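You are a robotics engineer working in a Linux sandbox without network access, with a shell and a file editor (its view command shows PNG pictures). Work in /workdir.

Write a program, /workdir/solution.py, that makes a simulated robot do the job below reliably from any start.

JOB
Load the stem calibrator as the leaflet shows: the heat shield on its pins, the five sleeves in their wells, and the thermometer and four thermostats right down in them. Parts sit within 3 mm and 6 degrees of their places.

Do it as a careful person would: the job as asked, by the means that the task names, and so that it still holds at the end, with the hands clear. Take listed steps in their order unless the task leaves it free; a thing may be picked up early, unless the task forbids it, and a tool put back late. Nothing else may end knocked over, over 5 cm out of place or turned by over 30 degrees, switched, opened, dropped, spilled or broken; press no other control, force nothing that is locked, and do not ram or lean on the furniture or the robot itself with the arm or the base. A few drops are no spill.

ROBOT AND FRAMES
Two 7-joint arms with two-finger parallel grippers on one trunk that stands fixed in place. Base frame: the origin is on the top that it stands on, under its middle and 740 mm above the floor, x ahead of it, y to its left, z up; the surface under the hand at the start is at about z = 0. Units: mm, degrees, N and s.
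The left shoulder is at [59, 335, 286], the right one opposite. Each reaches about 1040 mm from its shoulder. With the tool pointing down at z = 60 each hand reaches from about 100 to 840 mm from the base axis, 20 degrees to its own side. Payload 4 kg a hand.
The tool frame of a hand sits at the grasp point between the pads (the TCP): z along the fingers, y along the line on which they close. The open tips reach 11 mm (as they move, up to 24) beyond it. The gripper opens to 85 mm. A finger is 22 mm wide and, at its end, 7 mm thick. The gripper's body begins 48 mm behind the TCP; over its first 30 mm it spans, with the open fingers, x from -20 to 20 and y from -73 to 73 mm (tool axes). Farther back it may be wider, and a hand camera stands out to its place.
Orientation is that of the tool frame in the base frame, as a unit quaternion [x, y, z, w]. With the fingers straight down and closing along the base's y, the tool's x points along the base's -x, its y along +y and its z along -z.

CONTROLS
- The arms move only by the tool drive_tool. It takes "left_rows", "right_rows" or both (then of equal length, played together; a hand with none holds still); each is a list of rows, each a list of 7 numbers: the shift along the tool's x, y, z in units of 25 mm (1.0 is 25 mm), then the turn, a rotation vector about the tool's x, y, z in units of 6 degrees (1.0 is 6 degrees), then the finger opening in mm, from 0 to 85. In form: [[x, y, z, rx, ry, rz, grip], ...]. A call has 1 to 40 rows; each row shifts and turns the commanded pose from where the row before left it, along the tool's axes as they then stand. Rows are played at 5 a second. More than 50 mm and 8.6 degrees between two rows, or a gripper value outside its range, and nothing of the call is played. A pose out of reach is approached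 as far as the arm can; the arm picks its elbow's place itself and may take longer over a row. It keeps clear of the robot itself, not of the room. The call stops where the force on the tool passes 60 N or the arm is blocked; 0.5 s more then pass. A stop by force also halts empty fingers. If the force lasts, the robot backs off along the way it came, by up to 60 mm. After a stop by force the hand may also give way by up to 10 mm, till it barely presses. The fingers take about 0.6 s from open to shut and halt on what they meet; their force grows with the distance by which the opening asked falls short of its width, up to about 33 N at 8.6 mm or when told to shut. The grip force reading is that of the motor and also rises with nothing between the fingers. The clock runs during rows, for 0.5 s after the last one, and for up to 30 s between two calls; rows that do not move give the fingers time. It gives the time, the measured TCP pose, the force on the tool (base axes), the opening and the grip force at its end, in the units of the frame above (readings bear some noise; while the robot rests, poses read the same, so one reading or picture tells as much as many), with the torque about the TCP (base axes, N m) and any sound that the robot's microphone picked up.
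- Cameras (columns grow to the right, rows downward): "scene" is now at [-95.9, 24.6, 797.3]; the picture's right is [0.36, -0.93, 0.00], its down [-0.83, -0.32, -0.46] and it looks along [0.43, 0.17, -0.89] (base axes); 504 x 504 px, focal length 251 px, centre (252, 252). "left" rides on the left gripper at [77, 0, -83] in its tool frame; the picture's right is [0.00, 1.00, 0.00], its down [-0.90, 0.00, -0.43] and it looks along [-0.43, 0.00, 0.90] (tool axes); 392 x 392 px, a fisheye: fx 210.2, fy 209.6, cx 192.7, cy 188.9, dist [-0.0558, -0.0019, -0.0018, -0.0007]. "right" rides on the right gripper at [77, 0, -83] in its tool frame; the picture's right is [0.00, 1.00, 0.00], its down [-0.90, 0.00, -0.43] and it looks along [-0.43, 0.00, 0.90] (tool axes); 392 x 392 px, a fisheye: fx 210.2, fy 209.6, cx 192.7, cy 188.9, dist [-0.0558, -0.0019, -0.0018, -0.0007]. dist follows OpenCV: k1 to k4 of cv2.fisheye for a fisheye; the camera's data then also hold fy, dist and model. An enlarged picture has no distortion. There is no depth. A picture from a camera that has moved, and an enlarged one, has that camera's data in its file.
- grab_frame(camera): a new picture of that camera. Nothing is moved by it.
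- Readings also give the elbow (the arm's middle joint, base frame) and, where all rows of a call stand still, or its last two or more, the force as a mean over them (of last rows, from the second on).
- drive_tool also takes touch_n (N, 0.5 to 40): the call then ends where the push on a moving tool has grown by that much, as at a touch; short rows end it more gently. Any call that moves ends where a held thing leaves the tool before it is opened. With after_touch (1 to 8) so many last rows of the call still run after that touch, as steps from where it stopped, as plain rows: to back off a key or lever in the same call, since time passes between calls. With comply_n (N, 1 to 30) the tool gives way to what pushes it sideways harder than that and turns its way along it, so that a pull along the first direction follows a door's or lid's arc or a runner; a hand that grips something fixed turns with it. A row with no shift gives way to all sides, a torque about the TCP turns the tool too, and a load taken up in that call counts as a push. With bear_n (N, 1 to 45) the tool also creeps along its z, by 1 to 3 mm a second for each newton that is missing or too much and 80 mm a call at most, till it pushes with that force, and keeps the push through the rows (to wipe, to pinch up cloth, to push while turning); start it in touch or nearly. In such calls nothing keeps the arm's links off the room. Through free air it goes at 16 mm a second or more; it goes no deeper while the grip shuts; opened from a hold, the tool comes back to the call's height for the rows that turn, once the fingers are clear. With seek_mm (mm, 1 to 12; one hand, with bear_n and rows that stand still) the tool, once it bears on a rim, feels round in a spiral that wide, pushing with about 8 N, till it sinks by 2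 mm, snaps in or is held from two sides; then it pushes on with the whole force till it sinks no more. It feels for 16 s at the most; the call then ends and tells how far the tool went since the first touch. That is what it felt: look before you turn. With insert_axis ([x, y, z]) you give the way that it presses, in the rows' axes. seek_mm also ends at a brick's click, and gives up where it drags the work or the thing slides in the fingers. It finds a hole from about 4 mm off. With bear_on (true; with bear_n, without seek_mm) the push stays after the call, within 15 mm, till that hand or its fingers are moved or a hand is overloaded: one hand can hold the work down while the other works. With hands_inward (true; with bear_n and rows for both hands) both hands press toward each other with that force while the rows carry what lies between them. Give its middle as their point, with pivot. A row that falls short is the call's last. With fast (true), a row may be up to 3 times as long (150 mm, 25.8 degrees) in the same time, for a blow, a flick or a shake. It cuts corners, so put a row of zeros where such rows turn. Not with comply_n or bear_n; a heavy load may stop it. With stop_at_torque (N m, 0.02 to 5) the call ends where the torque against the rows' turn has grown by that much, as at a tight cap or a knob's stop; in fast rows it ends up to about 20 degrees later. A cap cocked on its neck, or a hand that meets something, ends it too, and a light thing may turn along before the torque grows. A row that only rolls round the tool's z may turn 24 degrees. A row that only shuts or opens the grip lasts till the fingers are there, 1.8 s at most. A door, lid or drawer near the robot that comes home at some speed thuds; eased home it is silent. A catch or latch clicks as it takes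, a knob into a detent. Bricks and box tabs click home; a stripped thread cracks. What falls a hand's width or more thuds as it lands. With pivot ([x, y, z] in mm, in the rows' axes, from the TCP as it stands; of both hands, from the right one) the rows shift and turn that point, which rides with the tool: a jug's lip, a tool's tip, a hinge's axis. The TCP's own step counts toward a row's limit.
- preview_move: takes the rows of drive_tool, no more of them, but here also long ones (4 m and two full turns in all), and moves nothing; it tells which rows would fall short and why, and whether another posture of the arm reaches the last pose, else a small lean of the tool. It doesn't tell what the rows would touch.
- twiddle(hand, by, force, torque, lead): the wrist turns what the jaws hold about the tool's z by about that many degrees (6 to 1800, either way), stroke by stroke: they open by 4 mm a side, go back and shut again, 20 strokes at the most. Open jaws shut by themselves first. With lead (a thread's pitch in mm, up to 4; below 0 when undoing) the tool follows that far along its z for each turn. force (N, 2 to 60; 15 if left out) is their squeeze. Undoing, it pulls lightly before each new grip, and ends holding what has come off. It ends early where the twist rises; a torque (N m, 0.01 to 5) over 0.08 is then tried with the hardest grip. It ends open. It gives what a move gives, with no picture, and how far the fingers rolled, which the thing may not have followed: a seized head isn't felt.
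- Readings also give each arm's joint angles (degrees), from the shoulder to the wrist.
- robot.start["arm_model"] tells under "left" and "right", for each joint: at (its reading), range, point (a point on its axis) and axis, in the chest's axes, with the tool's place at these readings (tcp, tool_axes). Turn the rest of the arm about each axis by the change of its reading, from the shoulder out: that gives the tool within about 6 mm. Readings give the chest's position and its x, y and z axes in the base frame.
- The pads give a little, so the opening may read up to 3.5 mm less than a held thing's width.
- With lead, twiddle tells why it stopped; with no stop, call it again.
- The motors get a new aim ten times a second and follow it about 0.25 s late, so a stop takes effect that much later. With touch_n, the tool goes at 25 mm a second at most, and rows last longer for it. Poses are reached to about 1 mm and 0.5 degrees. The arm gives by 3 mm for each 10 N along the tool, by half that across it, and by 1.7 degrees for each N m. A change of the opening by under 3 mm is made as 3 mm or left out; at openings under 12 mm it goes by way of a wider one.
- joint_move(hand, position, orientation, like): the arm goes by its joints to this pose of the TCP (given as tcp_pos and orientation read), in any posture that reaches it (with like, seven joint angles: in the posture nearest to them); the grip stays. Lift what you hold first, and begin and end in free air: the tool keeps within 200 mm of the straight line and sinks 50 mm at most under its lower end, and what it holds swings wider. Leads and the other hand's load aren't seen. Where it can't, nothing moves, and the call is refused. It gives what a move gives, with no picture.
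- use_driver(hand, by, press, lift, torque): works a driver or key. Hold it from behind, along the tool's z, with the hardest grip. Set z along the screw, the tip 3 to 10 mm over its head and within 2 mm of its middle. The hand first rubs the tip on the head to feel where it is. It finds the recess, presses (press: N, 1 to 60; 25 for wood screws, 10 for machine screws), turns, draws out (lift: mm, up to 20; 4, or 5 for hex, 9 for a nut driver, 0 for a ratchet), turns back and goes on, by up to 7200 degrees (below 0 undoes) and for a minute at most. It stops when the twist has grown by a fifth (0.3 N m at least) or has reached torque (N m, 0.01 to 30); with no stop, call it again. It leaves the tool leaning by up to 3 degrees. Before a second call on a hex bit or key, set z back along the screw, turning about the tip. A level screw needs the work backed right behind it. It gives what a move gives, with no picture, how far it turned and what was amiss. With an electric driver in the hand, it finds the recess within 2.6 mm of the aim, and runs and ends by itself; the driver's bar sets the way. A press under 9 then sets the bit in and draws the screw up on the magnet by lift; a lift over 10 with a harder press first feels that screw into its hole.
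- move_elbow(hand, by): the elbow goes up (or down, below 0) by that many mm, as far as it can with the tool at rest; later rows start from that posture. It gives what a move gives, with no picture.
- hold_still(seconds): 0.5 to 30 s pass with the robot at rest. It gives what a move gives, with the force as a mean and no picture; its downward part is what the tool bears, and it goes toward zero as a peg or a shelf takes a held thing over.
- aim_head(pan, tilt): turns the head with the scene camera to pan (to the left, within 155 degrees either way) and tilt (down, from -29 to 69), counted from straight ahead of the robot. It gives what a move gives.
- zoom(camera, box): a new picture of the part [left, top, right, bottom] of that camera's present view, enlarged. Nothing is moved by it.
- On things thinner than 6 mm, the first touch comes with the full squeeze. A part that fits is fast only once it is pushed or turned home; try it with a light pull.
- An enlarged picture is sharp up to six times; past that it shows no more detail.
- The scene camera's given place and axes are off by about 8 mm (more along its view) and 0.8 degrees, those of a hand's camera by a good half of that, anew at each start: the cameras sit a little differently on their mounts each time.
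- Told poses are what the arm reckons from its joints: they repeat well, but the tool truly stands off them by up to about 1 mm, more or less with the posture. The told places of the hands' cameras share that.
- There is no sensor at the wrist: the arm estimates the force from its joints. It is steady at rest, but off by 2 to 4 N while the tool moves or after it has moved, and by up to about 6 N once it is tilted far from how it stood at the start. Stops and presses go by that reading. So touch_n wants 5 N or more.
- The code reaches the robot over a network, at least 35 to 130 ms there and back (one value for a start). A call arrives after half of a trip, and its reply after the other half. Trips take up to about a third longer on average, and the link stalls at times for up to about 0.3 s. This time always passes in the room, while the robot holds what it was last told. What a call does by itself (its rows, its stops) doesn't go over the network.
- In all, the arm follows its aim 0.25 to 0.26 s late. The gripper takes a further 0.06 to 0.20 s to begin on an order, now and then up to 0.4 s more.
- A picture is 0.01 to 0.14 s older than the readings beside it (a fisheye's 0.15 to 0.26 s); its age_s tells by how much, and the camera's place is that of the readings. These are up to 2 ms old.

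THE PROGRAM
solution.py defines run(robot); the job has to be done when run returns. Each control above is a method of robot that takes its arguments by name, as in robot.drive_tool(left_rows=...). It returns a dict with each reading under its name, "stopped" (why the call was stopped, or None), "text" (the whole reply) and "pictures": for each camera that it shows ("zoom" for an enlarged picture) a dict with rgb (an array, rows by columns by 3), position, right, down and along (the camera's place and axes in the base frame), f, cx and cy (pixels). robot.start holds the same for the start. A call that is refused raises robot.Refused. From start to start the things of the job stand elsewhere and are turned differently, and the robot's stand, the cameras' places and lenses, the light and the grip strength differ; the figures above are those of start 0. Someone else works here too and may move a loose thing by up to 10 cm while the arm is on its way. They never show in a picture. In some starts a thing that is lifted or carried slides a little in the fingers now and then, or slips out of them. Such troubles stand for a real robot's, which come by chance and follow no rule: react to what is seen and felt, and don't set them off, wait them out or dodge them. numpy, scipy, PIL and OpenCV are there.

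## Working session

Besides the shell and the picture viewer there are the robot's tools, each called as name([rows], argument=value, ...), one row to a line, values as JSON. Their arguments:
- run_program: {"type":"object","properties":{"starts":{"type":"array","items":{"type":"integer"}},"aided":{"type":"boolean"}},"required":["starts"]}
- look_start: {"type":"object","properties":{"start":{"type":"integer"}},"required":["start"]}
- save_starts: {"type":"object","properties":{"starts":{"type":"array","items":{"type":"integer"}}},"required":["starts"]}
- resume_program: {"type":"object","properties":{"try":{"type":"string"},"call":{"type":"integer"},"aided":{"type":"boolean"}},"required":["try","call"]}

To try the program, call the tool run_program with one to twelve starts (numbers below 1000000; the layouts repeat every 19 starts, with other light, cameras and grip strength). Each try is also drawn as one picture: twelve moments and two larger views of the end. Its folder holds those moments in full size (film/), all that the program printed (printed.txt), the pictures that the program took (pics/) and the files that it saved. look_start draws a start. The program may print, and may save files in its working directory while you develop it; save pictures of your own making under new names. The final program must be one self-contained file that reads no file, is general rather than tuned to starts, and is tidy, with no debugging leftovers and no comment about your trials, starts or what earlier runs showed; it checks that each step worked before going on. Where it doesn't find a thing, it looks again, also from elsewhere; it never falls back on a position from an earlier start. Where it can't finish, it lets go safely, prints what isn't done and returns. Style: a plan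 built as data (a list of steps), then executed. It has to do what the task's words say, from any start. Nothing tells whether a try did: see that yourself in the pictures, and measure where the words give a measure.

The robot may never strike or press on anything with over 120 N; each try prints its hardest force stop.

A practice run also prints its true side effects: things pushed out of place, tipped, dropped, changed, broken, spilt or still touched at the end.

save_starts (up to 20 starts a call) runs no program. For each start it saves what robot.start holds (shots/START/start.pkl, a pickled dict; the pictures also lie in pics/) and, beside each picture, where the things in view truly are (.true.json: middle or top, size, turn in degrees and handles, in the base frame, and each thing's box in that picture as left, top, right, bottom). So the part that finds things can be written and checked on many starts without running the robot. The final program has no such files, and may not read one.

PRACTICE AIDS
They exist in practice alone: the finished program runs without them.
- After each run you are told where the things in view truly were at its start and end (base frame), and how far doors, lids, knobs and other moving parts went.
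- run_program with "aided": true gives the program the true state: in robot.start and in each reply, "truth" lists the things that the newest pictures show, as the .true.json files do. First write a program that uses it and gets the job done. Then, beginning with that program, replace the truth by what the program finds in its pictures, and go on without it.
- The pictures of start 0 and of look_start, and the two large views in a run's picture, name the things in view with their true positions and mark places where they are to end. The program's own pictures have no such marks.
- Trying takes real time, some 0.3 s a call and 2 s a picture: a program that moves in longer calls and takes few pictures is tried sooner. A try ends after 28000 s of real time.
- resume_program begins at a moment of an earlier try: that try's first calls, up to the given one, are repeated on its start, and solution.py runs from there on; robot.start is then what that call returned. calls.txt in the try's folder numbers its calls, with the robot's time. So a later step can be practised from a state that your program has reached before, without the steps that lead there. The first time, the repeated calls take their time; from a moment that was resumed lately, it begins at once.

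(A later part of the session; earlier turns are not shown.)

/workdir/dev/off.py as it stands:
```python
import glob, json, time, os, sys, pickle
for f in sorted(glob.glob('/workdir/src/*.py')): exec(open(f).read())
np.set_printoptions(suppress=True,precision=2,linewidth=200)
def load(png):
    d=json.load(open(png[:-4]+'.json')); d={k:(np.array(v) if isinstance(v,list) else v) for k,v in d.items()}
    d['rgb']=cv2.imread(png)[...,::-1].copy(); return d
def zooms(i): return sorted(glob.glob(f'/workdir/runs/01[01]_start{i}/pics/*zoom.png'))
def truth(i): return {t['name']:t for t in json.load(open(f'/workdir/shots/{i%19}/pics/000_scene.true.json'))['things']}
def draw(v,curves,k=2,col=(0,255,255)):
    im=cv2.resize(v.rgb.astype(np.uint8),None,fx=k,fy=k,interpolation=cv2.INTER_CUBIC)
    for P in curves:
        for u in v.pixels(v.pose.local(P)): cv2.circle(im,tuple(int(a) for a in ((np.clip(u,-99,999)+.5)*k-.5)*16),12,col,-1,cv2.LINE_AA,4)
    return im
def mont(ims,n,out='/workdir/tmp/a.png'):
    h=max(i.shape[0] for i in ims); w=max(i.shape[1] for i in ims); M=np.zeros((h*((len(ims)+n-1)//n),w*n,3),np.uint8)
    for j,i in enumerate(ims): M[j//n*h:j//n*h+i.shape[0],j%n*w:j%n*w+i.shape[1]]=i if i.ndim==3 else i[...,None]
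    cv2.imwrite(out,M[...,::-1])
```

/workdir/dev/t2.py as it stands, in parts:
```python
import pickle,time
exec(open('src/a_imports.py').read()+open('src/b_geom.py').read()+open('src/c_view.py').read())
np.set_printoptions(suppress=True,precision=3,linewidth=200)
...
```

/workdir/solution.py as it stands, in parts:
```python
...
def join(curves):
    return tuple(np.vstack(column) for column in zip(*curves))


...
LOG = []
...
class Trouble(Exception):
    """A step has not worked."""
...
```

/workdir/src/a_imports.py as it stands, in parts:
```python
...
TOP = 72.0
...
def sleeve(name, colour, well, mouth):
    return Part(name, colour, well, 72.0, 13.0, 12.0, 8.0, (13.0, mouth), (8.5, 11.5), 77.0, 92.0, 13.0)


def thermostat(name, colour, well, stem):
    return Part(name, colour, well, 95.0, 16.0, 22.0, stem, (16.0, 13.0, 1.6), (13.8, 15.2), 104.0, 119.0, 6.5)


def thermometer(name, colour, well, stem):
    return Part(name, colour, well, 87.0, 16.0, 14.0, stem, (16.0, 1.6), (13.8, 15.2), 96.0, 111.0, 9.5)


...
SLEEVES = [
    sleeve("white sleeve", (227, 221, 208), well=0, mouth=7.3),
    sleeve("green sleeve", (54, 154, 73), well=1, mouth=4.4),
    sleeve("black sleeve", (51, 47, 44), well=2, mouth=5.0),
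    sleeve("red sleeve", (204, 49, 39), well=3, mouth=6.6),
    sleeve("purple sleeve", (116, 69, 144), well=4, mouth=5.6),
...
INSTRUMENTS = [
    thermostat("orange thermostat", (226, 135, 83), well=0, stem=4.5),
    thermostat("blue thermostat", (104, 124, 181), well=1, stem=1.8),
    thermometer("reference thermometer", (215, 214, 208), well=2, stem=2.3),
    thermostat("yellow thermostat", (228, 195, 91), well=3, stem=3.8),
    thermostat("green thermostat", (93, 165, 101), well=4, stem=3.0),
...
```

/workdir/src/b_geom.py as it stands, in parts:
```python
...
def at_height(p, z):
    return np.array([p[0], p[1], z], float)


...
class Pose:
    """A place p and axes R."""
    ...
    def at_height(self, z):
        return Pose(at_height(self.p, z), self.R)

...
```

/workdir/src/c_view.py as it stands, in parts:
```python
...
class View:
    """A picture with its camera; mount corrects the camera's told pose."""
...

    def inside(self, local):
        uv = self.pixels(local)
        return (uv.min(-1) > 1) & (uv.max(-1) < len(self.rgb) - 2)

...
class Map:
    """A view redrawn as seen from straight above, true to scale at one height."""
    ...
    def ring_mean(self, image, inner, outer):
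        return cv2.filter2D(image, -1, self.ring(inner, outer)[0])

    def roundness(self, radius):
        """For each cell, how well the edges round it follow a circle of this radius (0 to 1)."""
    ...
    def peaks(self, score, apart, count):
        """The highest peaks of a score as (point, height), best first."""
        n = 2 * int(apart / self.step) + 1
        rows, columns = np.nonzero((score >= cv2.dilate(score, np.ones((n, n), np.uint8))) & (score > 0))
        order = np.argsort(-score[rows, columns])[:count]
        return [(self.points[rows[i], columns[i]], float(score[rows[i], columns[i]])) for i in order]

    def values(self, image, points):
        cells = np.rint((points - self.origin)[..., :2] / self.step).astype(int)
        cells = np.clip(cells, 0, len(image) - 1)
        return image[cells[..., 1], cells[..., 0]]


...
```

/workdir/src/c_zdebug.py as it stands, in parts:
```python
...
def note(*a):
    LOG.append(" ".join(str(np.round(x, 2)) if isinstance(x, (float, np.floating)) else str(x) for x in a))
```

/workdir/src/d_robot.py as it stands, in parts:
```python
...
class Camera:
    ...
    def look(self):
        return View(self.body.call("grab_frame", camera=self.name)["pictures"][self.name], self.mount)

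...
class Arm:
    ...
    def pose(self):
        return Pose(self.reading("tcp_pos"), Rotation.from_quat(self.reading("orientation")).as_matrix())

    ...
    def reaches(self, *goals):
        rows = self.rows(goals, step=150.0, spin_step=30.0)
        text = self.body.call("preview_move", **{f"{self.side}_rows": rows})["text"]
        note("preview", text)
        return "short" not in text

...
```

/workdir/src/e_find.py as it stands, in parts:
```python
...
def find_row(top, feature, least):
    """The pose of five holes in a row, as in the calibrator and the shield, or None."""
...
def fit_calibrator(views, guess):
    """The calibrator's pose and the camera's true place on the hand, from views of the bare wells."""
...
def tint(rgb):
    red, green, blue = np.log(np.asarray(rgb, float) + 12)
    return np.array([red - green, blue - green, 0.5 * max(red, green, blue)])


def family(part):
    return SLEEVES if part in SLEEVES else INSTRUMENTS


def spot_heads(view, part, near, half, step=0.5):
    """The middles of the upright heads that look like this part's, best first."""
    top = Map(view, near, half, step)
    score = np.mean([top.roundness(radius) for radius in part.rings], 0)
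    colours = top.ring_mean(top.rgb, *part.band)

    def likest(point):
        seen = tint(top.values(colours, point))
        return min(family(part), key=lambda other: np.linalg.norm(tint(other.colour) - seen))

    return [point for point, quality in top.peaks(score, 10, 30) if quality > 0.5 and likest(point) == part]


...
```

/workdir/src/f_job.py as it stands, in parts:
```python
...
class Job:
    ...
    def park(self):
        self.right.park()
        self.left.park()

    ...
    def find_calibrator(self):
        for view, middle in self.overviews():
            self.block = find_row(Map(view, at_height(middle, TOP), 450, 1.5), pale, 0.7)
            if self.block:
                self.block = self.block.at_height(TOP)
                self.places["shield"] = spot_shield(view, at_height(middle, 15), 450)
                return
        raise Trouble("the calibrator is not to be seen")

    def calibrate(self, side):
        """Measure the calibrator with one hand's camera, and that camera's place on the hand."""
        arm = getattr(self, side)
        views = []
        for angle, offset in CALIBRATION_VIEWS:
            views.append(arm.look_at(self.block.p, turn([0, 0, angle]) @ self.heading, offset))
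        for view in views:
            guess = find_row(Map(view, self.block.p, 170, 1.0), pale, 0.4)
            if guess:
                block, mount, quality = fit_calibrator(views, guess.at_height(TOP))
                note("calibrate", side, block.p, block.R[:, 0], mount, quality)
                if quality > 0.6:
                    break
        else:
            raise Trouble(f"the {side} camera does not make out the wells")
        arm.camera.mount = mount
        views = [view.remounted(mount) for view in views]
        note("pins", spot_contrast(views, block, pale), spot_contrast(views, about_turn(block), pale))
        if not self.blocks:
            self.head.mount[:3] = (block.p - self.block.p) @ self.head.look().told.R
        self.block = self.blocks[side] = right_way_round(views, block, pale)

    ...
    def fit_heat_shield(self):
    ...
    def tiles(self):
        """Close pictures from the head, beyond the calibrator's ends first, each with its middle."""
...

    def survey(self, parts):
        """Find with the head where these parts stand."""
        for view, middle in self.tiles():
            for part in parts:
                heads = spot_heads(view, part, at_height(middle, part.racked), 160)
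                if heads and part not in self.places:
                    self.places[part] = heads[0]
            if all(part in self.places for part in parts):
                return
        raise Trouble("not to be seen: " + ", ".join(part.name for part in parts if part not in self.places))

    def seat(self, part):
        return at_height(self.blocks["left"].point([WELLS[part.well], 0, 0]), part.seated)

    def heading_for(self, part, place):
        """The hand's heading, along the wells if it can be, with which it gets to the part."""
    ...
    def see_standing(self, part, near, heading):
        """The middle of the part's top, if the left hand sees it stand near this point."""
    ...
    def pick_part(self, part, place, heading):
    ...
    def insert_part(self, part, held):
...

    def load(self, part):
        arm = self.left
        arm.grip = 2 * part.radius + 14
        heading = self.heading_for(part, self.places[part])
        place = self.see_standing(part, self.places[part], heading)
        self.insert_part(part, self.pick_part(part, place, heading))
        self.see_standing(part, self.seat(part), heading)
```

View /workdir/tmp/a.png

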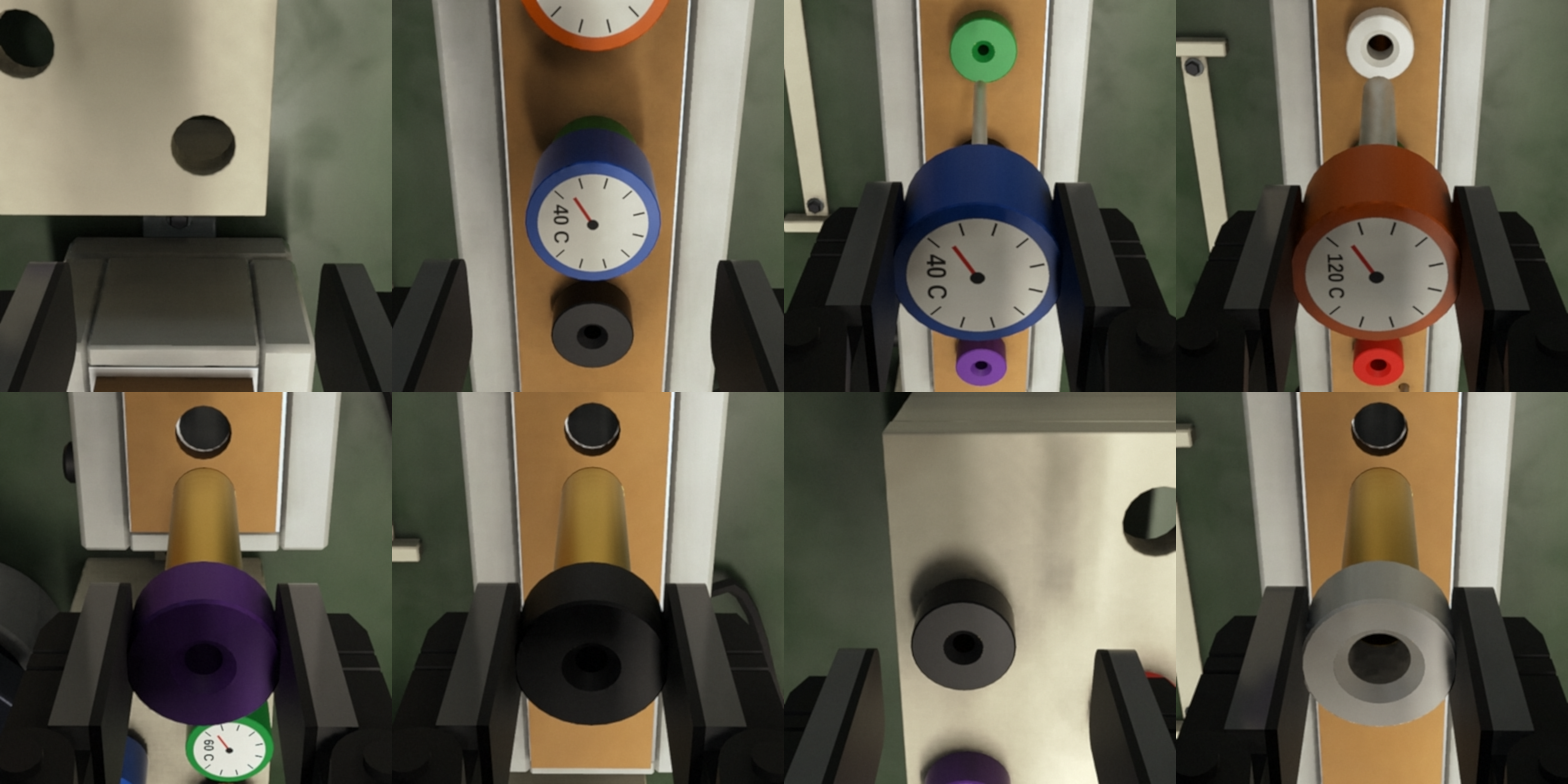

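```bash
cd /workdir && python - <<'EOF'
s=open('src/f_job.py').read()
s=s.replace('''            for part in parts:
                heads = spot_heads(view, part, at_height(middle, part.racked), 160)
                if heads and part not in self.places:
                    self.places[part] = heads[0]
''','''            for part in parts:
                heads = spot_heads(view, part, at_height(middle, part.racked), 160)
                if heads and part not in self.places:
                    self.places[part] = heads[0]
                    note("survey", part.name, heads[0], len(heads))
''')
s=s.replace('''            self.block = find_row(Map(view, at_height(middle, TOP), 450, 1.5), pale, 0.7)
            if self.block:
                self.block = self.block.at_height(TOP)
''','''            row = find_row(Map(view, at_height(middle, TOP), 450, 1.5), pale, 0.7)
            if row:
                self.block = Pose(view.towards(row.p, TOP), row.R)
''')
s=s.replace("fit_calibrator(views, guess.at_height(TOP))","fit_calibrator(views, Pose(view.towards(guess.p, TOP), guess.R))")
i=s.index("    def load(self")
s=s[:i]+'''    def load(self, part):
        arm = self.left
        for _ in range(3):
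            arm.grip = 2 * part.radius + 14
            try:
                heading = self.heading_for(part, self.places[part])
                place = self.see_standing(part, self.places[part], heading)
                if place is None:
                    print("LOST", part.name)
                    self.park(); self.dump()
                    return
                self.insert_part(part, self.pick_part(part, place, heading))
                if self.see_standing(part, self.seat(part), heading) is not None:
                    return
                print("not seen seated", part.name)
            except Trouble as trouble:
                print("trying again:", part.name, trouble, self.left.pose.p)
                arm.camera.look()

    def dump(self):
        for v, _ in zip(self.tiles(), range(3)): pass
'''
open('src/f_job.py','w').write(s)
s=open('src/c_view.py').read()
s=s.replace('''    def inside(self, local):''','''    def towards(self, point, height):
        """Where the line of sight to the point has this height."""
        ray = point - self.pose.p
        return self.pose.p + ray * (height - self.pose.p[2]) / ray[2]

    def inside(self, local):''')
open('src/c_view.py','w').write(s)
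s=open('src/e_find.py').read()
s=s.replace("score = np.mean([top.roundness(radius) for radius in part.rings], 0)","rounds = [np.maximum(top.roundness(radius), 0) for radius in part.rings]\n    score = np.sqrt(rounds[0] * np.mean(rounds, 0))")
s=s.replace("quality > 0.5 and","quality > 0.58 and")
open('src/e_find.py','w').write(s)
s=open('src/a_imports.py').read()
s=s.replace("77.0, 92.0, 13.0","77.0, 92.7, 13.0").replace("104.0, 119.0, 6.5","104.0, 121.3, 6.5").replace("96.0, 111.0, 9.5","96.0, 113.3, 9.5")
open('src/a_imports.py','w').write(s)
s=open('src/d_robot.py').read()
s=s.replace('''        note("preview", text)
        return "short" not in text''','''        note("preview", text)
        return "every row is in reach" in text''')
open('src/d_robot.py','w').write(s)
EOF
cat > dev/t7.py <<'EOF'
exec(open('/workdir/dev/off.py').read())
for p in SLEEVES+INSTRUMENTS:
    tr=[];fa=[]
    for i in range(19):
        T=truth(i); z=zooms(i)
        for j,ref in ((2,'red well sleeve'),(3,'orange stem thermostat'),(4,'heat shield')):
            v=View(load(z[j]),np.zeros(6)); M=Map(v,at_height(T[ref]['centre'],p.racked),160,0.5)
            rounds=[np.maximum(M.roundness(r),0) for r in p.rings]; sc=np.sqrt(rounds[0]*np.mean(rounds,0)); col=M.ring_mean(M.rgb,*p.band)
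            n=[k for k in T if k.split()[0]==p.name.split()[0] and k.split()[-1]==p.name.split()[-1]][0]
            for pt,q in M.peaks(sc,10,15):
                if min(family(p),key=lambda o:np.linalg.norm(tint(o.colour)-tint(M.values(col,pt))))==p:
                    if np.linalg.norm((pt-T[n]['centre'])[:2])<30:
                        if j<4 and q>.4: tr.append(q)
                    else: fa.append(q)
    print(p.name,len(tr),np.sort(tr)[:3],np.sort(fa)[-3:])
EOF
python dev/t7.py
```

```text
white sleeve 19 [0.66 0.74 0.76] [0.62 0.62 0.64]
green sleeve 19 [0.86 0.88 0.88] []
black sleeve 19 [0.73 0.74 0.76] [0.34 0.34 0.37]
red sleeve 19 [0.84 0.84 0.84] []
purple sleeve 19 [0.84 0.88 0.89] []
orange thermostat 19 [0.83 0.86 0.87] [0.57 0.58 0.59]
blue thermostat 19 [0.88 0.88 0.88] [0.25 0.31 0.32]
reference thermometer 19 [0.66 0.75 0.75] [0.57 0.57 0.59]
yellow thermostat 19 [0.87 0.89 0.89] [0.22 0.23 0.27]
green thermostat 19 [0.83 0.84 0.85] [0.58 0.58 0.58]
```

```bash
cd /workdir && sed -i 's/sc=np.sqrt(rounds\[0\]\*np.mean(rounds,0))/sc=np.prod(rounds,0)**(1\/len(rounds))/; s/if j<4 and q>.4/if j<4 and q>.3/' dev/t7.py && python dev/t7.py
```

```text
white sleeve 19 [0.58 0.73 0.73] [0.42 0.43 0.44]
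green sleeve 19 [0.85 0.85 0.85] []
black sleeve 22 [0.35 0.35 0.36] [0.38 0.4  0.41]
red sleeve 19 [0.76 0.79 0.79] []
purple sleeve 19 [0.83 0.86 0.86] []
orange thermostat 19 [0.82 0.84 0.84] [0.55 0.56 0.61]
blue thermostat 19 [0.82 0.83 0.84] [0.19 0.19 0.21]
reference thermometer 19 [0.7  0.75 0.76] [0.64 0.64 0.65]
yellow thermostat 19 [0.83 0.85 0.86] [0.2  0.21 0.23]
green thermostat 19 [0.81 0.83 0.84] [0.15 0.16 0.17]
```

```bash
cd /workdir && python - <<'EOF'
s=open('src/e_find.py').read()
s=s.replace("""    rounds = [np.maximum(top.roundness(radius), 0) for radius in part.rings]
    score = np.sqrt(rounds[0] * np.mean(rounds, 0))""","""    score = np.prod([np.maximum(top.roundness(radius), 0) for radius in part.rings], 0) ** (1 / len(part.rings))""").replace("quality > 0.58 and","quality > 0.48 and")
open('src/e_find.py','w').write(s)
s=open('src/f_job.py').read()
i=s.index("    def survey(self"); j=s.index("    def seat(self")
s=s[:i]+'''    def survey(self, parts):
        """Find with the head the rack in which these parts stand."""
        for view, middle in self.tiles():
            heads = {part: spot_heads(view, part, at_height(middle, part.racked), 160) for part in parts}
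            found = {part: places[0] for part, places in heads.items() if places}
            if len(found) > len(parts) / 2:
                self.places.update(found)
            if all(part in self.places for part in parts):
                return
        raise Trouble("not to be seen: " + ", ".join(part.name for part in parts if part not in self.places))

'''+s[j:]
open('src/f_job.py','w').write(s)
EOF
cat > dev/r1.py <<'EOF'

def run(robot):
    job = Job(robot)
    try:
        job.park()
        job.find_calibrator()
        job.calibrate("left"); job.left.park()
        job.calibrate("right")
        job.fit_heat_shield()
        job.survey(SLEEVES)
        job.survey(INSTRUMENTS)
        for part in SLEEVES + INSTRUMENTS:
            job.load(part)
        job.park()
    except Trouble as t:
        print("gave up", t)
    finally:
        open("log.txt","w").write("\n".join(LOG))
EOF
cat src/*.py dev/r1.py > solution.py; python -c "import solution"
```

```text
(no output)
```

run_program(starts=[0,2,3,4,5,6,7,8,9,10,13,15], aided=true)

```text
start 0: the program ran to its end; ended at 247 s after 164 calls; force stops 0; side effects: none; picture: runs/014_start0/film.png
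truly, at the start (base frame, mm): heat shield middle [179.0, 147.0, 14.0], turned -131.0 degrees; green well sleeve middle [462.0, 279.0, 41.0], turned -135.0 degrees; white well sleeve middle [541.0, 359.0, 41.0], turned -135.0 degrees; red well sleeve middle [501.0, 319.0, 41.0], turned -135.0 degrees; black well sleeve middle [487.0, 373.0, 41.0], turned -135.0 degrees; purple well sleeve middle [448.0, 333.0, 41.0], turned -135.0 degrees; reference thermometer middle [66.0, -117.0, 53.0], turned -135.0 degrees; orange stem thermostat middle [105.0, -77.0, 57.0], turned -135.0 degrees; yellow stem thermostat middle [52.0, -63.0, 57.0], turned -135.0 degrees; blue stem thermostat middle [91.0, -23.0, 57.0], turned -135.0 degrees; green stem thermostat middle [145.0, -37.0, 57.0], turned -135.0 degrees; calibrator leaflet middle [504.0, -33.0, 133.0], turned -131.0 degrees
truly, at the end (base frame, mm): heat shield middle [297.0, 128.0, 76.0], turned -135.0 degrees; green well sleeve middle [462.0, 279.0, 41.0], turned -135.0 degrees; white well sleeve middle [541.0, 359.0, 41.0], turned -135.0 degrees; red well sleeve middle [501.0, 319.0, 41.0], turned -135.0 degrees; black well sleeve middle [487.0, 373.0, 41.0], turned -135.0 degrees; purple well sleeve middle [448.0, 333.0, 41.0], turned -135.0 degrees; reference thermometer middle [66.0, -117.0, 53.0], turned -135.0 degrees; orange stem thermostat middle [105.0, -77.0, 57.0], turned -135.0 degrees; yellow stem thermostat middle [52.0, -63.0, 57.0], turned -135.0 degrees; blue stem thermostat middle [91.0, -23.0, 57.0], turned -135.0 degrees; green stem thermostat middle [145.0, -37.0, 57.0], turned -135.0 degrees; calibrator leaflet middle [504.0, -33.0, 133.0], turned -131.0 degrees
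gave up the shield is not on its pins

start 2: the program ran to its end; ended at 86 s after 60 calls; force stops 0; side effects: none; picture: runs/014_start2/film.png
truly, at the start (base frame, mm): heat shield middle [186.0, 218.0, 11.0], turned -147.0 degrees; green well sleeve middle [426.0, 244.0, 41.0], turned -135.0 degrees; white well sleeve middle [506.0, 323.0, 41.0], turned -135.0 degrees; red well sleeve middle [466.0, 284.0, 41.0], turned -135.0 degrees; black well sleeve middle [452.0, 337.0, 41.0], turned -135.0 degrees; purple well sleeve middle [412.0, 298.0, 41.0], turned -135.0 degrees; reference thermometer middle [30.0, -152.0, 53.0], turned -135.0 degrees; orange stem thermostat middle [70.0, -112.0, 57.0], turned -135.0 degrees; yellow stem thermostat middle [16.0, -98.0, 57.0], turned -135.0 degrees; blue stem thermostat middle [56.0, -59.0, 57.0], turned -135.0 degrees; green stem thermostat middle [110.0, -73.0, 57.0], turned -135.0 degrees; calibrator leaflet middle [519.0, 5.0, 133.0], turned -127.0 degrees
truly, at the end (base frame, mm): heat shield middle [186.0, 218.0, 11.0], turned -147.0 degrees; green well sleeve middle [426.0, 244.0, 41.0], turned -135.0 degrees; white well sleeve middle [506.0, 323.0, 41.0], turned -135.0 degrees; red well sleeve middle [466.0, 284.0, 41.0], turned -135.0 degrees; black well sleeve middle [452.0, 337.0, 41.0], turned -135.0 degrees; purple well sleeve middle [412.0, 298.0, 41.0], turned -135.0 degrees; reference thermometer middle [30.0, -152.0, 53.0], turned -135.0 degrees; orange stem thermostat middle [70.0, -112.0, 57.0], turned -135.0 degrees; yellow stem thermostat middle [16.0, -98.0, 57.0], turned -135.0 degrees; blue stem thermostat middle [56.0, -59.0, 57.0], turned -135.0 degrees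; green stem thermostat middle [110.0, -73.0, 57.0], turned -135.0 degrees; calibrator leaflet middle [519.0, 5.0, 133.0], turned -127.0 degrees
trying again: the right arm does not reach [173. 239.  97.]
trying again: the right arm does not reach [173. 239.  97.]
trying again: the right arm does not reach [172. 240.  97.]
trying again: the right arm does not reach [172. 240.  97.]
trying again: the right arm does not reach [172. 240.  97.]
trying again: the right arm does not reach [172. 240.  97.]
gave up the shield is not on its pins

start 3: the program ran to its end; ended at 82 s after 60 calls; force stops 0; side effects: none; picture: runs/014_start3/film.png
truly, at the start (base frame, mm): heat shield middle [140.0, 165.0, 11.0], turned -117.0 degrees; green well sleeve middle [426.0, 244.0, 41.0], turned -135.0 degrees; white well sleeve middle [506.0, 323.0, 41.0], turned -135.0 degrees; red well sleeve middle [466.0, 284.0, 41.0], turned -135.0 degrees; black well sleeve middle [452.0, 337.0, 41.0], turned -135.0 degrees; purple well sleeve middle [412.0, 298.0, 41.0], turned -135.0 degrees; reference thermometer middle [30.0, -152.0, 53.0], turned -135.0 degrees; orange stem thermostat middle [70.0, -112.0, 57.0], turned -135.0 degrees; yellow stem thermostat middle [16.0, -98.0, 57.0], turned -135.0 degrees; blue stem thermostat middle [56.0, -59.0, 57.0], turned -135.0 degrees; green stem thermostat middle [110.0, -73.0, 57.0], turned -135.0 degrees; calibrator leaflet middle [487.0, -25.0, 133.0], turned -154.0 degrees
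truly, at the end (base frame, mm): heat shield middle [140.0, 165.0, 11.0], turned -117.0 degrees; green well sleeve middle [426.0, 244.0, 41.0], turned -135.0 degrees; white well sleeve middle [506.0, 323.0, 41.0], turned -135.0 degrees; red well sleeve middle [466.0, 284.0, 41.0], turned -135.0 degrees; black well sleeve middle [452.0, 337.0, 41.0], turned -135.0 degrees; purple well sleeve middle [412.0, 298.0, 41.0], turned -135.0 degrees; reference thermometer middle [30.0, -152.0, 53.0], turned -135.0 degrees; orange stem thermostat middle [70.0, -112.0, 57.0], turned -135.0 degrees; yellow stem thermostat middle [16.0, -98.0, 57.0], turned -135.0 degrees; blue stem thermostat middle [56.0, -59.0, 57.0], turned -135.0 degrees; green stem thermostat middle [110.0, -73.0, 57.0], turned -135.0 degrees; calibrator leaflet middle [487.0, -25.0, 133.0], turned -154.0 degrees
trying again: the right arm does not reach [117. 176.  97.]
trying again: the right arm does not reach [116. 177.  97.]
trying again: the right arm does not reach [116. 177.  97.]
trying again: the right arm does not reach [116. 177.  97.]
trying again: the right arm does not reach [116. 177.  97.]
trying again: the right arm does not reach [116. 177.  97.]
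gave up the shield is not on its pins

start 4: the program ran to its end; ended at 404 s after 251 calls; force stops 0; side effects: none; picture: runs/014_start4/film.png
truly, at the start (base frame, mm): heat shield middle [137.0, 167.0, 10.0], turned -137.0 degrees; green well sleeve middle [426.0, 244.0, 41.0], turned -135.0 degrees; white well sleeve middle [506.0, 323.0, 41.0], turned -135.0 degrees; red well sleeve middle [466.0, 284.0, 41.0], turned -135.0 degrees; black well sleeve middle [452.0, 337.0, 41.0], turned -135.0 degrees; purple well sleeve middle [412.0, 298.0, 41.0], turned -135.0 degrees; reference thermometer middle [30.0, -152.0, 53.0], turned -135.0 degrees; orange stem thermostat middle [70.0, -112.0, 57.0], turned -135.0 degrees; yellow stem thermostat middle [16.0, -98.0, 57.0], turned -135.0 degrees; blue stem thermostat middle [56.0, -59.0, 57.0], turned -135.0 degrees; green stem thermostat middle [110.0, -73.0, 57.0], turned -135.0 degrees; calibrator leaflet middle [438.0, -132.0, 133.0], turned -150.0 degrees
truly, at the end (base frame, mm): heat shield middle [262.0, 92.0, 76.0], turned -135.0 degrees; green well sleeve middle [301.0, 131.0, 57.0], turned -134.0 degrees; white well sleeve middle [341.0, 171.0, 57.0], turned -135.0 degrees; red well sleeve middle [223.0, 52.0, 57.0], turned -134.0 degrees; black well sleeve middle [261.0, 92.0, 57.0], turned -136.0 degrees; purple well sleeve middle [182.0, 13.0, 57.0], turned -134.0 degrees; reference thermometer middle [261.0, 92.0, 70.0], turned -135.0 degrees; orange stem thermostat middle [342.0, 171.0, 74.0], turned -135.0 degrees; yellow stem thermostat middle [223.0, 52.0, 74.0], turned -135.0 degrees; blue stem thermostat middle [301.0, 131.0, 74.0], turned -135.0 degrees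; green stem thermostat middle [182.0, 13.0, 74.0], turned -135.0 degrees; calibrator leaflet middle [438.0, -132.0, 133.0], turned -150.0 degrees

start 5: the program ran to its end; ended at 423 s after 265 calls; force stops 0; side effects: none; picture: runs/014_start5/film.png
truly, at the start (base frame, mm): heat shield middle [193.0, 160.0, 14.0], turned -138.0 degrees; green well sleeve middle [426.0, 244.0, 41.0], turned -135.0 degrees; white well sleeve middle [506.0, 323.0, 41.0], turned -135.0 degrees; red well sleeve middle [466.0, 284.0, 41.0], turned -135.0 degrees; black well sleeve middle [452.0, 337.0, 41.0], turned -135.0 degrees; purple well sleeve middle [412.0, 298.0, 41.0], turned -135.0 degrees; reference thermometer middle [30.0, -152.0, 53.0], turned -135.0 degrees; orange stem thermostat middle [70.0, -112.0, 57.0], turned -135.0 degrees; yellow stem thermostat middle [16.0, -98.0, 57.0], turned -135.0 degrees; blue stem thermostat middle [56.0, -59.0, 57.0], turned -135.0 degrees; green stem thermostat middle [110.0, -73.0, 57.0], turned -135.0 degrees; calibrator leaflet middle [469.0, -78.0, 133.0], turned -148.0 degrees
truly, at the end (base frame, mm): heat shield middle [262.0, 92.0, 76.0], turned -135.0 degrees; green well sleeve middle [301.0, 131.0, 57.0], turned -135.0 degrees; white well sleeve middle [341.0, 172.0, 57.0], turned -135.0 degrees; red well sleeve middle [222.0, 53.0, 57.0], turned -144.0 degrees; black well sleeve middle [262.0, 92.0, 57.0], turned -136.0 degrees; purple well sleeve middle [183.0, 13.0, 57.0], turned -124.0 degrees; reference thermometer middle [262.0, 92.0, 70.0], turned -143.0 degrees; orange stem thermostat middle [341.0, 172.0, 74.0], turned -135.0 degrees; yellow stem thermostat middle [222.0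, 53.0, 74.0], turned -135.0 degrees; blue stem thermostat middle [301.0, 131.0, 74.0], turned -135.0 degrees; green stem thermostat middle [183.0, 13.0, 74.0], turned -135.0 degrees; calibrator leaflet middle [469.0, -78.0, 133.0], turned -148.0 degrees
trying again: purple sleeve the left arm was stopped: stopped in row 5 (left hand): the held thing left the tool; the commanded pose is now the measured one [411.7 296.5 140.8]

start 6: the program ran to its end; ended at 403 s after 252 calls; force stops 0; side effects: none; picture: runs/014_start6/film.png
truly, at the start (base frame, mm): heat shield middle [139.0, 154.0, 12.0], turned -135.0 degrees; green well sleeve middle [426.0, 244.0, 41.0], turned -135.0 degrees; white well sleeve middle [506.0, 323.0, 41.0], turned -135.0 degrees; red well sleeve middle [466.0, 284.0, 41.0], turned -135.0 degrees; black well sleeve middle [452.0, 337.0, 41.0], turned -135.0 degrees; purple well sleeve middle [412.0, 298.0, 41.0], turned -135.0 degrees; reference thermometer middle [30.0, -152.0, 53.0], turned -135.0 degrees; orange stem thermostat middle [70.0, -112.0, 57.0], turned -135.0 degrees; yellow stem thermostat middle [16.0, -98.0, 57.0], turned -135.0 degrees; blue stem thermostat middle [56.0, -59.0, 57.0], turned -135.0 degrees; green stem thermostat middle [110.0, -73.0, 57.0], turned -135.0 degrees; calibrator leaflet middle [491.0, -41.0, 133.0], turned -153.0 degrees
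truly, at the end (base frame, mm): heat shield middle [262.0, 92.0, 76.0], turned -135.0 degrees; green well sleeve middle [301.0, 131.0, 57.0], turned -135.0 degrees; white well sleeve middle [341.0, 171.0, 57.0], turned -135.0 degrees; red well sleeve middle [223.0, 52.0, 57.0], turned -133.0 degrees; black well sleeve middle [262.0, 92.0, 57.0], turned -135.0 degrees; purple well sleeve middle [183.0, 13.0, 57.0], turned -135.0 degrees; reference thermometer middle [30.0, -152.0, 53.0], turned -135.0 degrees; orange stem thermostat middle [341.0, 171.0, 74.0], turned -135.0 degrees; yellow stem thermostat middle [223.0, 52.0, 74.0], turned -135.0 degrees; blue stem thermostat middle [302.0, 131.0, 74.0], turned -135.0 degrees; green stem thermostat middle [183.0, 13.0, 74.0], turned -135.0 degrees
LOST reference thermometer

start 7: the program ran to its end; ended at 226 s after 145 calls; force stops 0; side effects: none; picture: runs/014_start7/film.png
truly, at the start (base frame, mm): heat shield middle [132.0, 165.0, 10.0], turned -138.0 degrees; green well sleeve middle [426.0, 244.0, 41.0], turned -135.0 degrees; white well sleeve middle [506.0, 323.0, 41.0], turned -135.0 degrees; red well sleeve middle [466.0, 284.0, 41.0], turned -135.0 degrees; black well sleeve middle [452.0, 337.0, 41.0], turned -135.0 degrees; purple well sleeve middle [412.0, 298.0, 41.0], turned -135.0 degrees; reference thermometer middle [30.0, -152.0, 53.0], turned -135.0 degrees; orange stem thermostat middle [70.0, -112.0, 57.0], turned -135.0 degrees; yellow stem thermostat middle [16.0, -98.0, 57.0], turned -135.0 degrees; blue stem thermostat middle [56.0, -59.0, 57.0], turned -135.0 degrees; green stem thermostat middle [110.0, -73.0, 57.0], turned -135.0 degrees; calibrator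 leaflet middle [482.0, -28.0, 133.0], turned -141.0 degrees
truly, at the end (base frame, mm): heat shield middle [261.0, 92.0, 76.0], turned -135.0 degrees; green well sleeve middle [426.0, 244.0, 41.0], turned -135.0 degrees; white well sleeve middle [506.0, 323.0, 41.0], turned -135.0 degrees; red well sleeve middle [466.0, 284.0, 41.0], turned -135.0 degrees; black well sleeve middle [452.0, 337.0, 41.0], turned -135.0 degrees; purple well sleeve middle [412.0, 298.0, 41.0], turned -135.0 degrees; reference thermometer middle [30.0, -152.0, 53.0], turned -135.0 degrees; orange stem thermostat middle [70.0, -112.0, 57.0], turned -135.0 degrees; yellow stem thermostat middle [16.0, -98.0, 57.0], turned -135.0 degrees; blue stem thermostat middle [56.0, -59.0, 57.0], turned -135.0 degrees; green stem thermostat middle [110.0, -73.0, 57.0], turned -135.0 degrees; calibrator leaflet middle [482.0, -28.0, 133.0], turned -141.0 degrees
gave up the shield is not on its pins

start 8: the program ran to its end; ended at 437 s after 276 calls; force stops 0; side effects: none; picture: runs/014_start8/film.png
truly, at the start (base frame, mm): heat shield middle [145.0, 159.0, 12.0], turned -135.0 degrees; green well sleeve middle [426.0, 244.0, 41.0], turned -135.0 degrees; white well sleeve middle [506.0, 323.0, 41.0], turned -135.0 degrees; red well sleeve middle [466.0, 284.0, 41.0], turned -135.0 degrees; black well sleeve middle [452.0, 337.0, 41.0], turned -135.0 degrees; purple well sleeve middle [412.0, 298.0, 41.0], turned -135.0 degrees; reference thermometer middle [30.0, -152.0, 53.0], turned -135.0 degrees; orange stem thermostat middle [70.0, -112.0, 57.0], turned -135.0 degrees; yellow stem thermostat middle [16.0, -98.0, 57.0], turned -135.0 degrees; blue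 stem thermostat middle [56.0, -59.0, 57.0], turned -135.0 degrees; green stem thermostat middle [110.0, -73.0, 57.0], turned -135.0 degrees; calibrator leaflet middle [474.0, 39.0, 133.0], turned -126.0 degrees
truly, at the end (base frame, mm): heat shield middle [262.0, 92.0, 76.0], turned -135.0 degrees; green well sleeve middle [301.0, 131.0, 57.0], turned -135.0 degrees; white well sleeve middle [341.0, 172.0, 57.0], turned -135.0 degrees; red well sleeve middle [222.0, 53.0, 57.0], turned -137.0 degrees; black well sleeve middle [262.0, 92.0, 57.0], turned -135.0 degrees; purple well sleeve middle [183.0, 13.0, 57.0], turned -134.0 degrees; reference thermometer middle [262.0, 92.0, 70.0], turned -135.0 degrees; orange stem thermostat middle [340.0, 172.0, 74.0], turned -135.0 degrees; yellow stem thermostat middle [222.0, 53.0, 74.0], turned -135.0 degrees; blue stem thermostat middle [302.0, 131.0, 74.0], turned -135.0 degrees; green stem thermostat middle [183.0, 13.0, 74.0], turned -135.0 degrees
trying again: the right arm was stopped: stopped in row 5 (right hand): the held thing left the tool; the commanded pose is now the measured one
trying again: orange thermostat the left arm was stopped: stopped in row 5 (left hand): the held thing left the tool; the commanded pose is now the measured one [  70.1 -113.5  164.4]

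start 9: the program ran to its end; ended at 401 s after 258 calls; force stops 0; side effects: none; picture: runs/014_start9/film.png
truly, at the start (base frame, mm): heat shield middle [210.0, 201.0, 14.0], turned -137.0 degrees; green well sleeve middle [426.0, 244.0, 41.0], turned -135.0 degrees; white well sleeve middle [506.0, 323.0, 41.0], turned -135.0 degrees; red well sleeve middle [466.0, 284.0, 41.0], turned -135.0 degrees; black well sleeve middle [452.0, 337.0, 41.0], turned -135.0 degrees; purple well sleeve middle [412.0, 298.0, 41.0], turned -135.0 degrees; reference thermometer middle [30.0, -152.0, 53.0], turned -135.0 degrees; orange stem thermostat middle [70.0, -112.0, 57.0], turned -135.0 degrees; yellow stem thermostat middle [16.0, -98.0, 57.0], turned -135.0 degrees; blue stem thermostat middle [56.0, -59.0, 57.0], turned -135.0 degrees; green stem thermostat middle [110.0, -73.0, 57.0], turned -135.0 degrees; calibrator leaflet middle [496.0, 22.0, 133.0], turned -147.0 degrees
truly, at the end (base frame, mm): heat shield middle [262.0, 92.0, 76.0], turned -135.0 degrees; green well sleeve middle [301.0, 132.0, 57.0], turned -135.0 degrees; white well sleeve middle [341.0, 171.0, 57.0], turned -133.0 degrees; red well sleeve middle [223.0, 52.0, 57.0], turned -134.0 degrees; black well sleeve middle [262.0, 92.0, 57.0], turned -135.0 degrees; purple well sleeve middle [183.0, 13.0, 57.0], turned -136.0 degrees; reference thermometer middle [262.0, 91.0, 70.0], turned -135.0 degrees; orange stem thermostat middle [342.0, 171.0, 74.0], turned -135.0 degrees; yellow stem thermostat middle [223.0, 52.0, 74.0], turned -135.0 degrees; blue stem thermostat middle [301.0, 132.0, 74.0], turned -135.0 degrees; green stem thermostat middle [183.0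, 13.0, 74.0], turned -135.0 degrees

start 10: the program ran to its end; ended at 416 s after 262 calls; force stops 0; side effects: none; picture: runs/014_start10/film.png
truly, at the start (base frame, mm): heat shield middle [173.0, 174.0, 14.0], turned -138.0 degrees; green well sleeve middle [462.0, 279.0, 41.0], turned -135.0 degrees; white well sleeve middle [541.0, 359.0, 41.0], turned -135.0 degrees; red well sleeve middle [501.0, 319.0, 41.0], turned -135.0 degrees; black well sleeve middle [487.0, 373.0, 41.0], turned -135.0 degrees; purple well sleeve middle [448.0, 333.0, 41.0], turned -135.0 degrees; reference thermometer middle [66.0, -117.0, 53.0], turned -135.0 degrees; orange stem thermostat middle [105.0, -77.0, 57.0], turned -135.0 degrees; yellow stem thermostat middle [52.0, -63.0, 57.0], turned -135.0 degrees; blue stem thermostat middle [91.0, -23.0, 57.0], turned -135.0 degrees; green stem thermostat middle [145.0, -37.0, 57.0], turned -135.0 degrees; calibrator leaflet middle [527.0, -58.0, 133.0], turned -146.0 degrees
truly, at the end (base frame, mm): heat shield middle [297.0, 127.0, 76.0], turned -135.0 degrees; green well sleeve middle [337.0, 166.0, 57.0], turned -135.0 degrees; white well sleeve middle [376.0, 207.0, 57.0], turned -137.0 degrees; red well sleeve middle [257.0, 88.0, 57.0], turned -135.0 degrees; black well sleeve middle [296.0, 127.0, 57.0], turned -136.0 degrees; purple well sleeve middle [218.0, 48.0, 57.0], turned -133.0 degrees; reference thermometer middle [296.0, 127.0, 70.0], turned -135.0 degrees; orange stem thermostat middle [376.0, 207.0, 74.0], turned -135.0 degrees; yellow stem thermostat middle [258.0, 88.0, 74.0], turned -135.0 degrees; blue stem thermostat middle [337.0, 166.0, 74.0], turned -135.0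 degrees; green stem thermostat middle [219.0, 48.0, 74.0], turned -135.0 degrees

start 13: the program ran to its end; ended at 421 s after 267 calls; force stops 0; side effects: none; picture: runs/014_start13/film.png
truly, at the start (base frame, mm): heat shield middle [147.0, 152.0, 14.0], turned -127.0 degrees; green well sleeve middle [426.0, 244.0, 41.0], turned -135.0 degrees; white well sleeve middle [506.0, 323.0, 41.0], turned -135.0 degrees; red well sleeve middle [466.0, 284.0, 41.0], turned -135.0 degrees; black well sleeve middle [452.0, 337.0, 41.0], turned -135.0 degrees; purple well sleeve middle [412.0, 298.0, 41.0], turned -135.0 degrees; reference thermometer middle [30.0, -152.0, 53.0], turned -135.0 degrees; orange stem thermostat middle [70.0, -112.0, 57.0], turned -135.0 degrees; yellow stem thermostat middle [16.0, -98.0, 57.0], turned -135.0 degrees; blue stem thermostat middle [56.0, -59.0, 57.0], turned -135.0 degrees; green stem thermostat middle [110.0, -73.0, 57.0], turned -135.0 degrees; calibrator leaflet middle [491.0, 25.0, 133.0], turned -125.0 degrees
truly, at the end (base frame, mm): heat shield middle [262.0, 92.0, 76.0], turned -135.0 degrees; green well sleeve middle [301.0, 131.0, 57.0], turned -102.0 degrees; white well sleeve middle [341.0, 171.0, 57.0], turned -147.0 degrees; red well sleeve middle [222.0, 53.0, 57.0], turned -135.0 degrees; black well sleeve middle [261.0, 92.0, 57.0], turned -165.0 degrees; purple well sleeve middle [182.0, 13.0, 57.0], turned -145.0 degrees; reference thermometer middle [262.0, 92.0, 70.0], turned -143.0 degrees; orange stem thermostat middle [341.0, 171.0, 74.0], turned -135.0 degrees; yellow stem thermostat middle [222.0, 53.0, 74.0], turned -135.0 degrees; blue stem thermostat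 middle [301.0, 131.0, 74.0], turned -135.0 degrees; green stem thermostat middle [182.0, 13.0, 74.0], turned -135.0 degrees
trying again: reference thermometer the left arm was stopped: stopped in row 4 (left hand): the held thing left the tool; the commanded pose is now the measured one [  30.7 -152.6  151.2]

start 15: the program ran to its end; ended at 424 s after 259 calls; force stops 0; side effects: none; picture: runs/014_start15/film.png
truly, at the start (base frame, mm): heat shield middle [186.0, 164.0, 14.0], turned -130.0 degrees; green well sleeve middle [426.0, 244.0, 41.0], turned -135.0 degrees; white well sleeve middle [506.0, 323.0, 41.0], turned -135.0 degrees; red well sleeve middle [466.0, 284.0, 41.0], turned -135.0 degrees; black well sleeve middle [452.0, 337.0, 41.0], turned -135.0 degrees; purple well sleeve middle [412.0, 298.0, 41.0], turned -135.0 degrees; reference thermometer middle [30.0, -152.0, 53.0], turned -135.0 degrees; orange stem thermostat middle [70.0, -112.0, 57.0], turned -135.0 degrees; yellow stem thermostat middle [16.0, -98.0, 57.0], turned -135.0 degrees; blue stem thermostat middle [56.0, -59.0, 57.0], turned -135.0 degrees; green stem thermostat middle [110.0, -73.0, 57.0], turned -135.0 degrees; calibrator leaflet middle [510.0, -71.0, 133.0], turned -137.0 degrees
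truly, at the end (base frame, mm): heat shield middle [262.0, 92.0, 76.0], turned -135.0 degrees; green well sleeve middle [302.0, 132.0, 57.0], turned -135.0 degrees; white well sleeve middle [341.0, 172.0, 57.0], turned -136.0 degrees; red well sleeve middle [222.0, 53.0, 57.0], turned -133.0 degrees; black well sleeve middle [261.0, 92.0, 57.0], turned -135.0 degrees; purple well sleeve middle [182.0, 13.0, 57.0], turned -135.0 degrees; reference thermometer middle [262.0, 92.0, 70.0], turned -135.0 degrees; orange stem thermostat middle [341.0, 172.0, 74.0], turned -135.0 degrees; yellow stem thermostat middle [222.0, 53.0, 74.0], turned -135.0 degrees; blue stem thermostat middle [301.0, 132.0, 74.0], turned -135.0 degrees; green stem thermostat middle [182.0, 13.0, 74.0], turned -135.0 degrees; calibrator leaflet middle [510.0, -71.0, 133.0], turned -137.0 degrees
```

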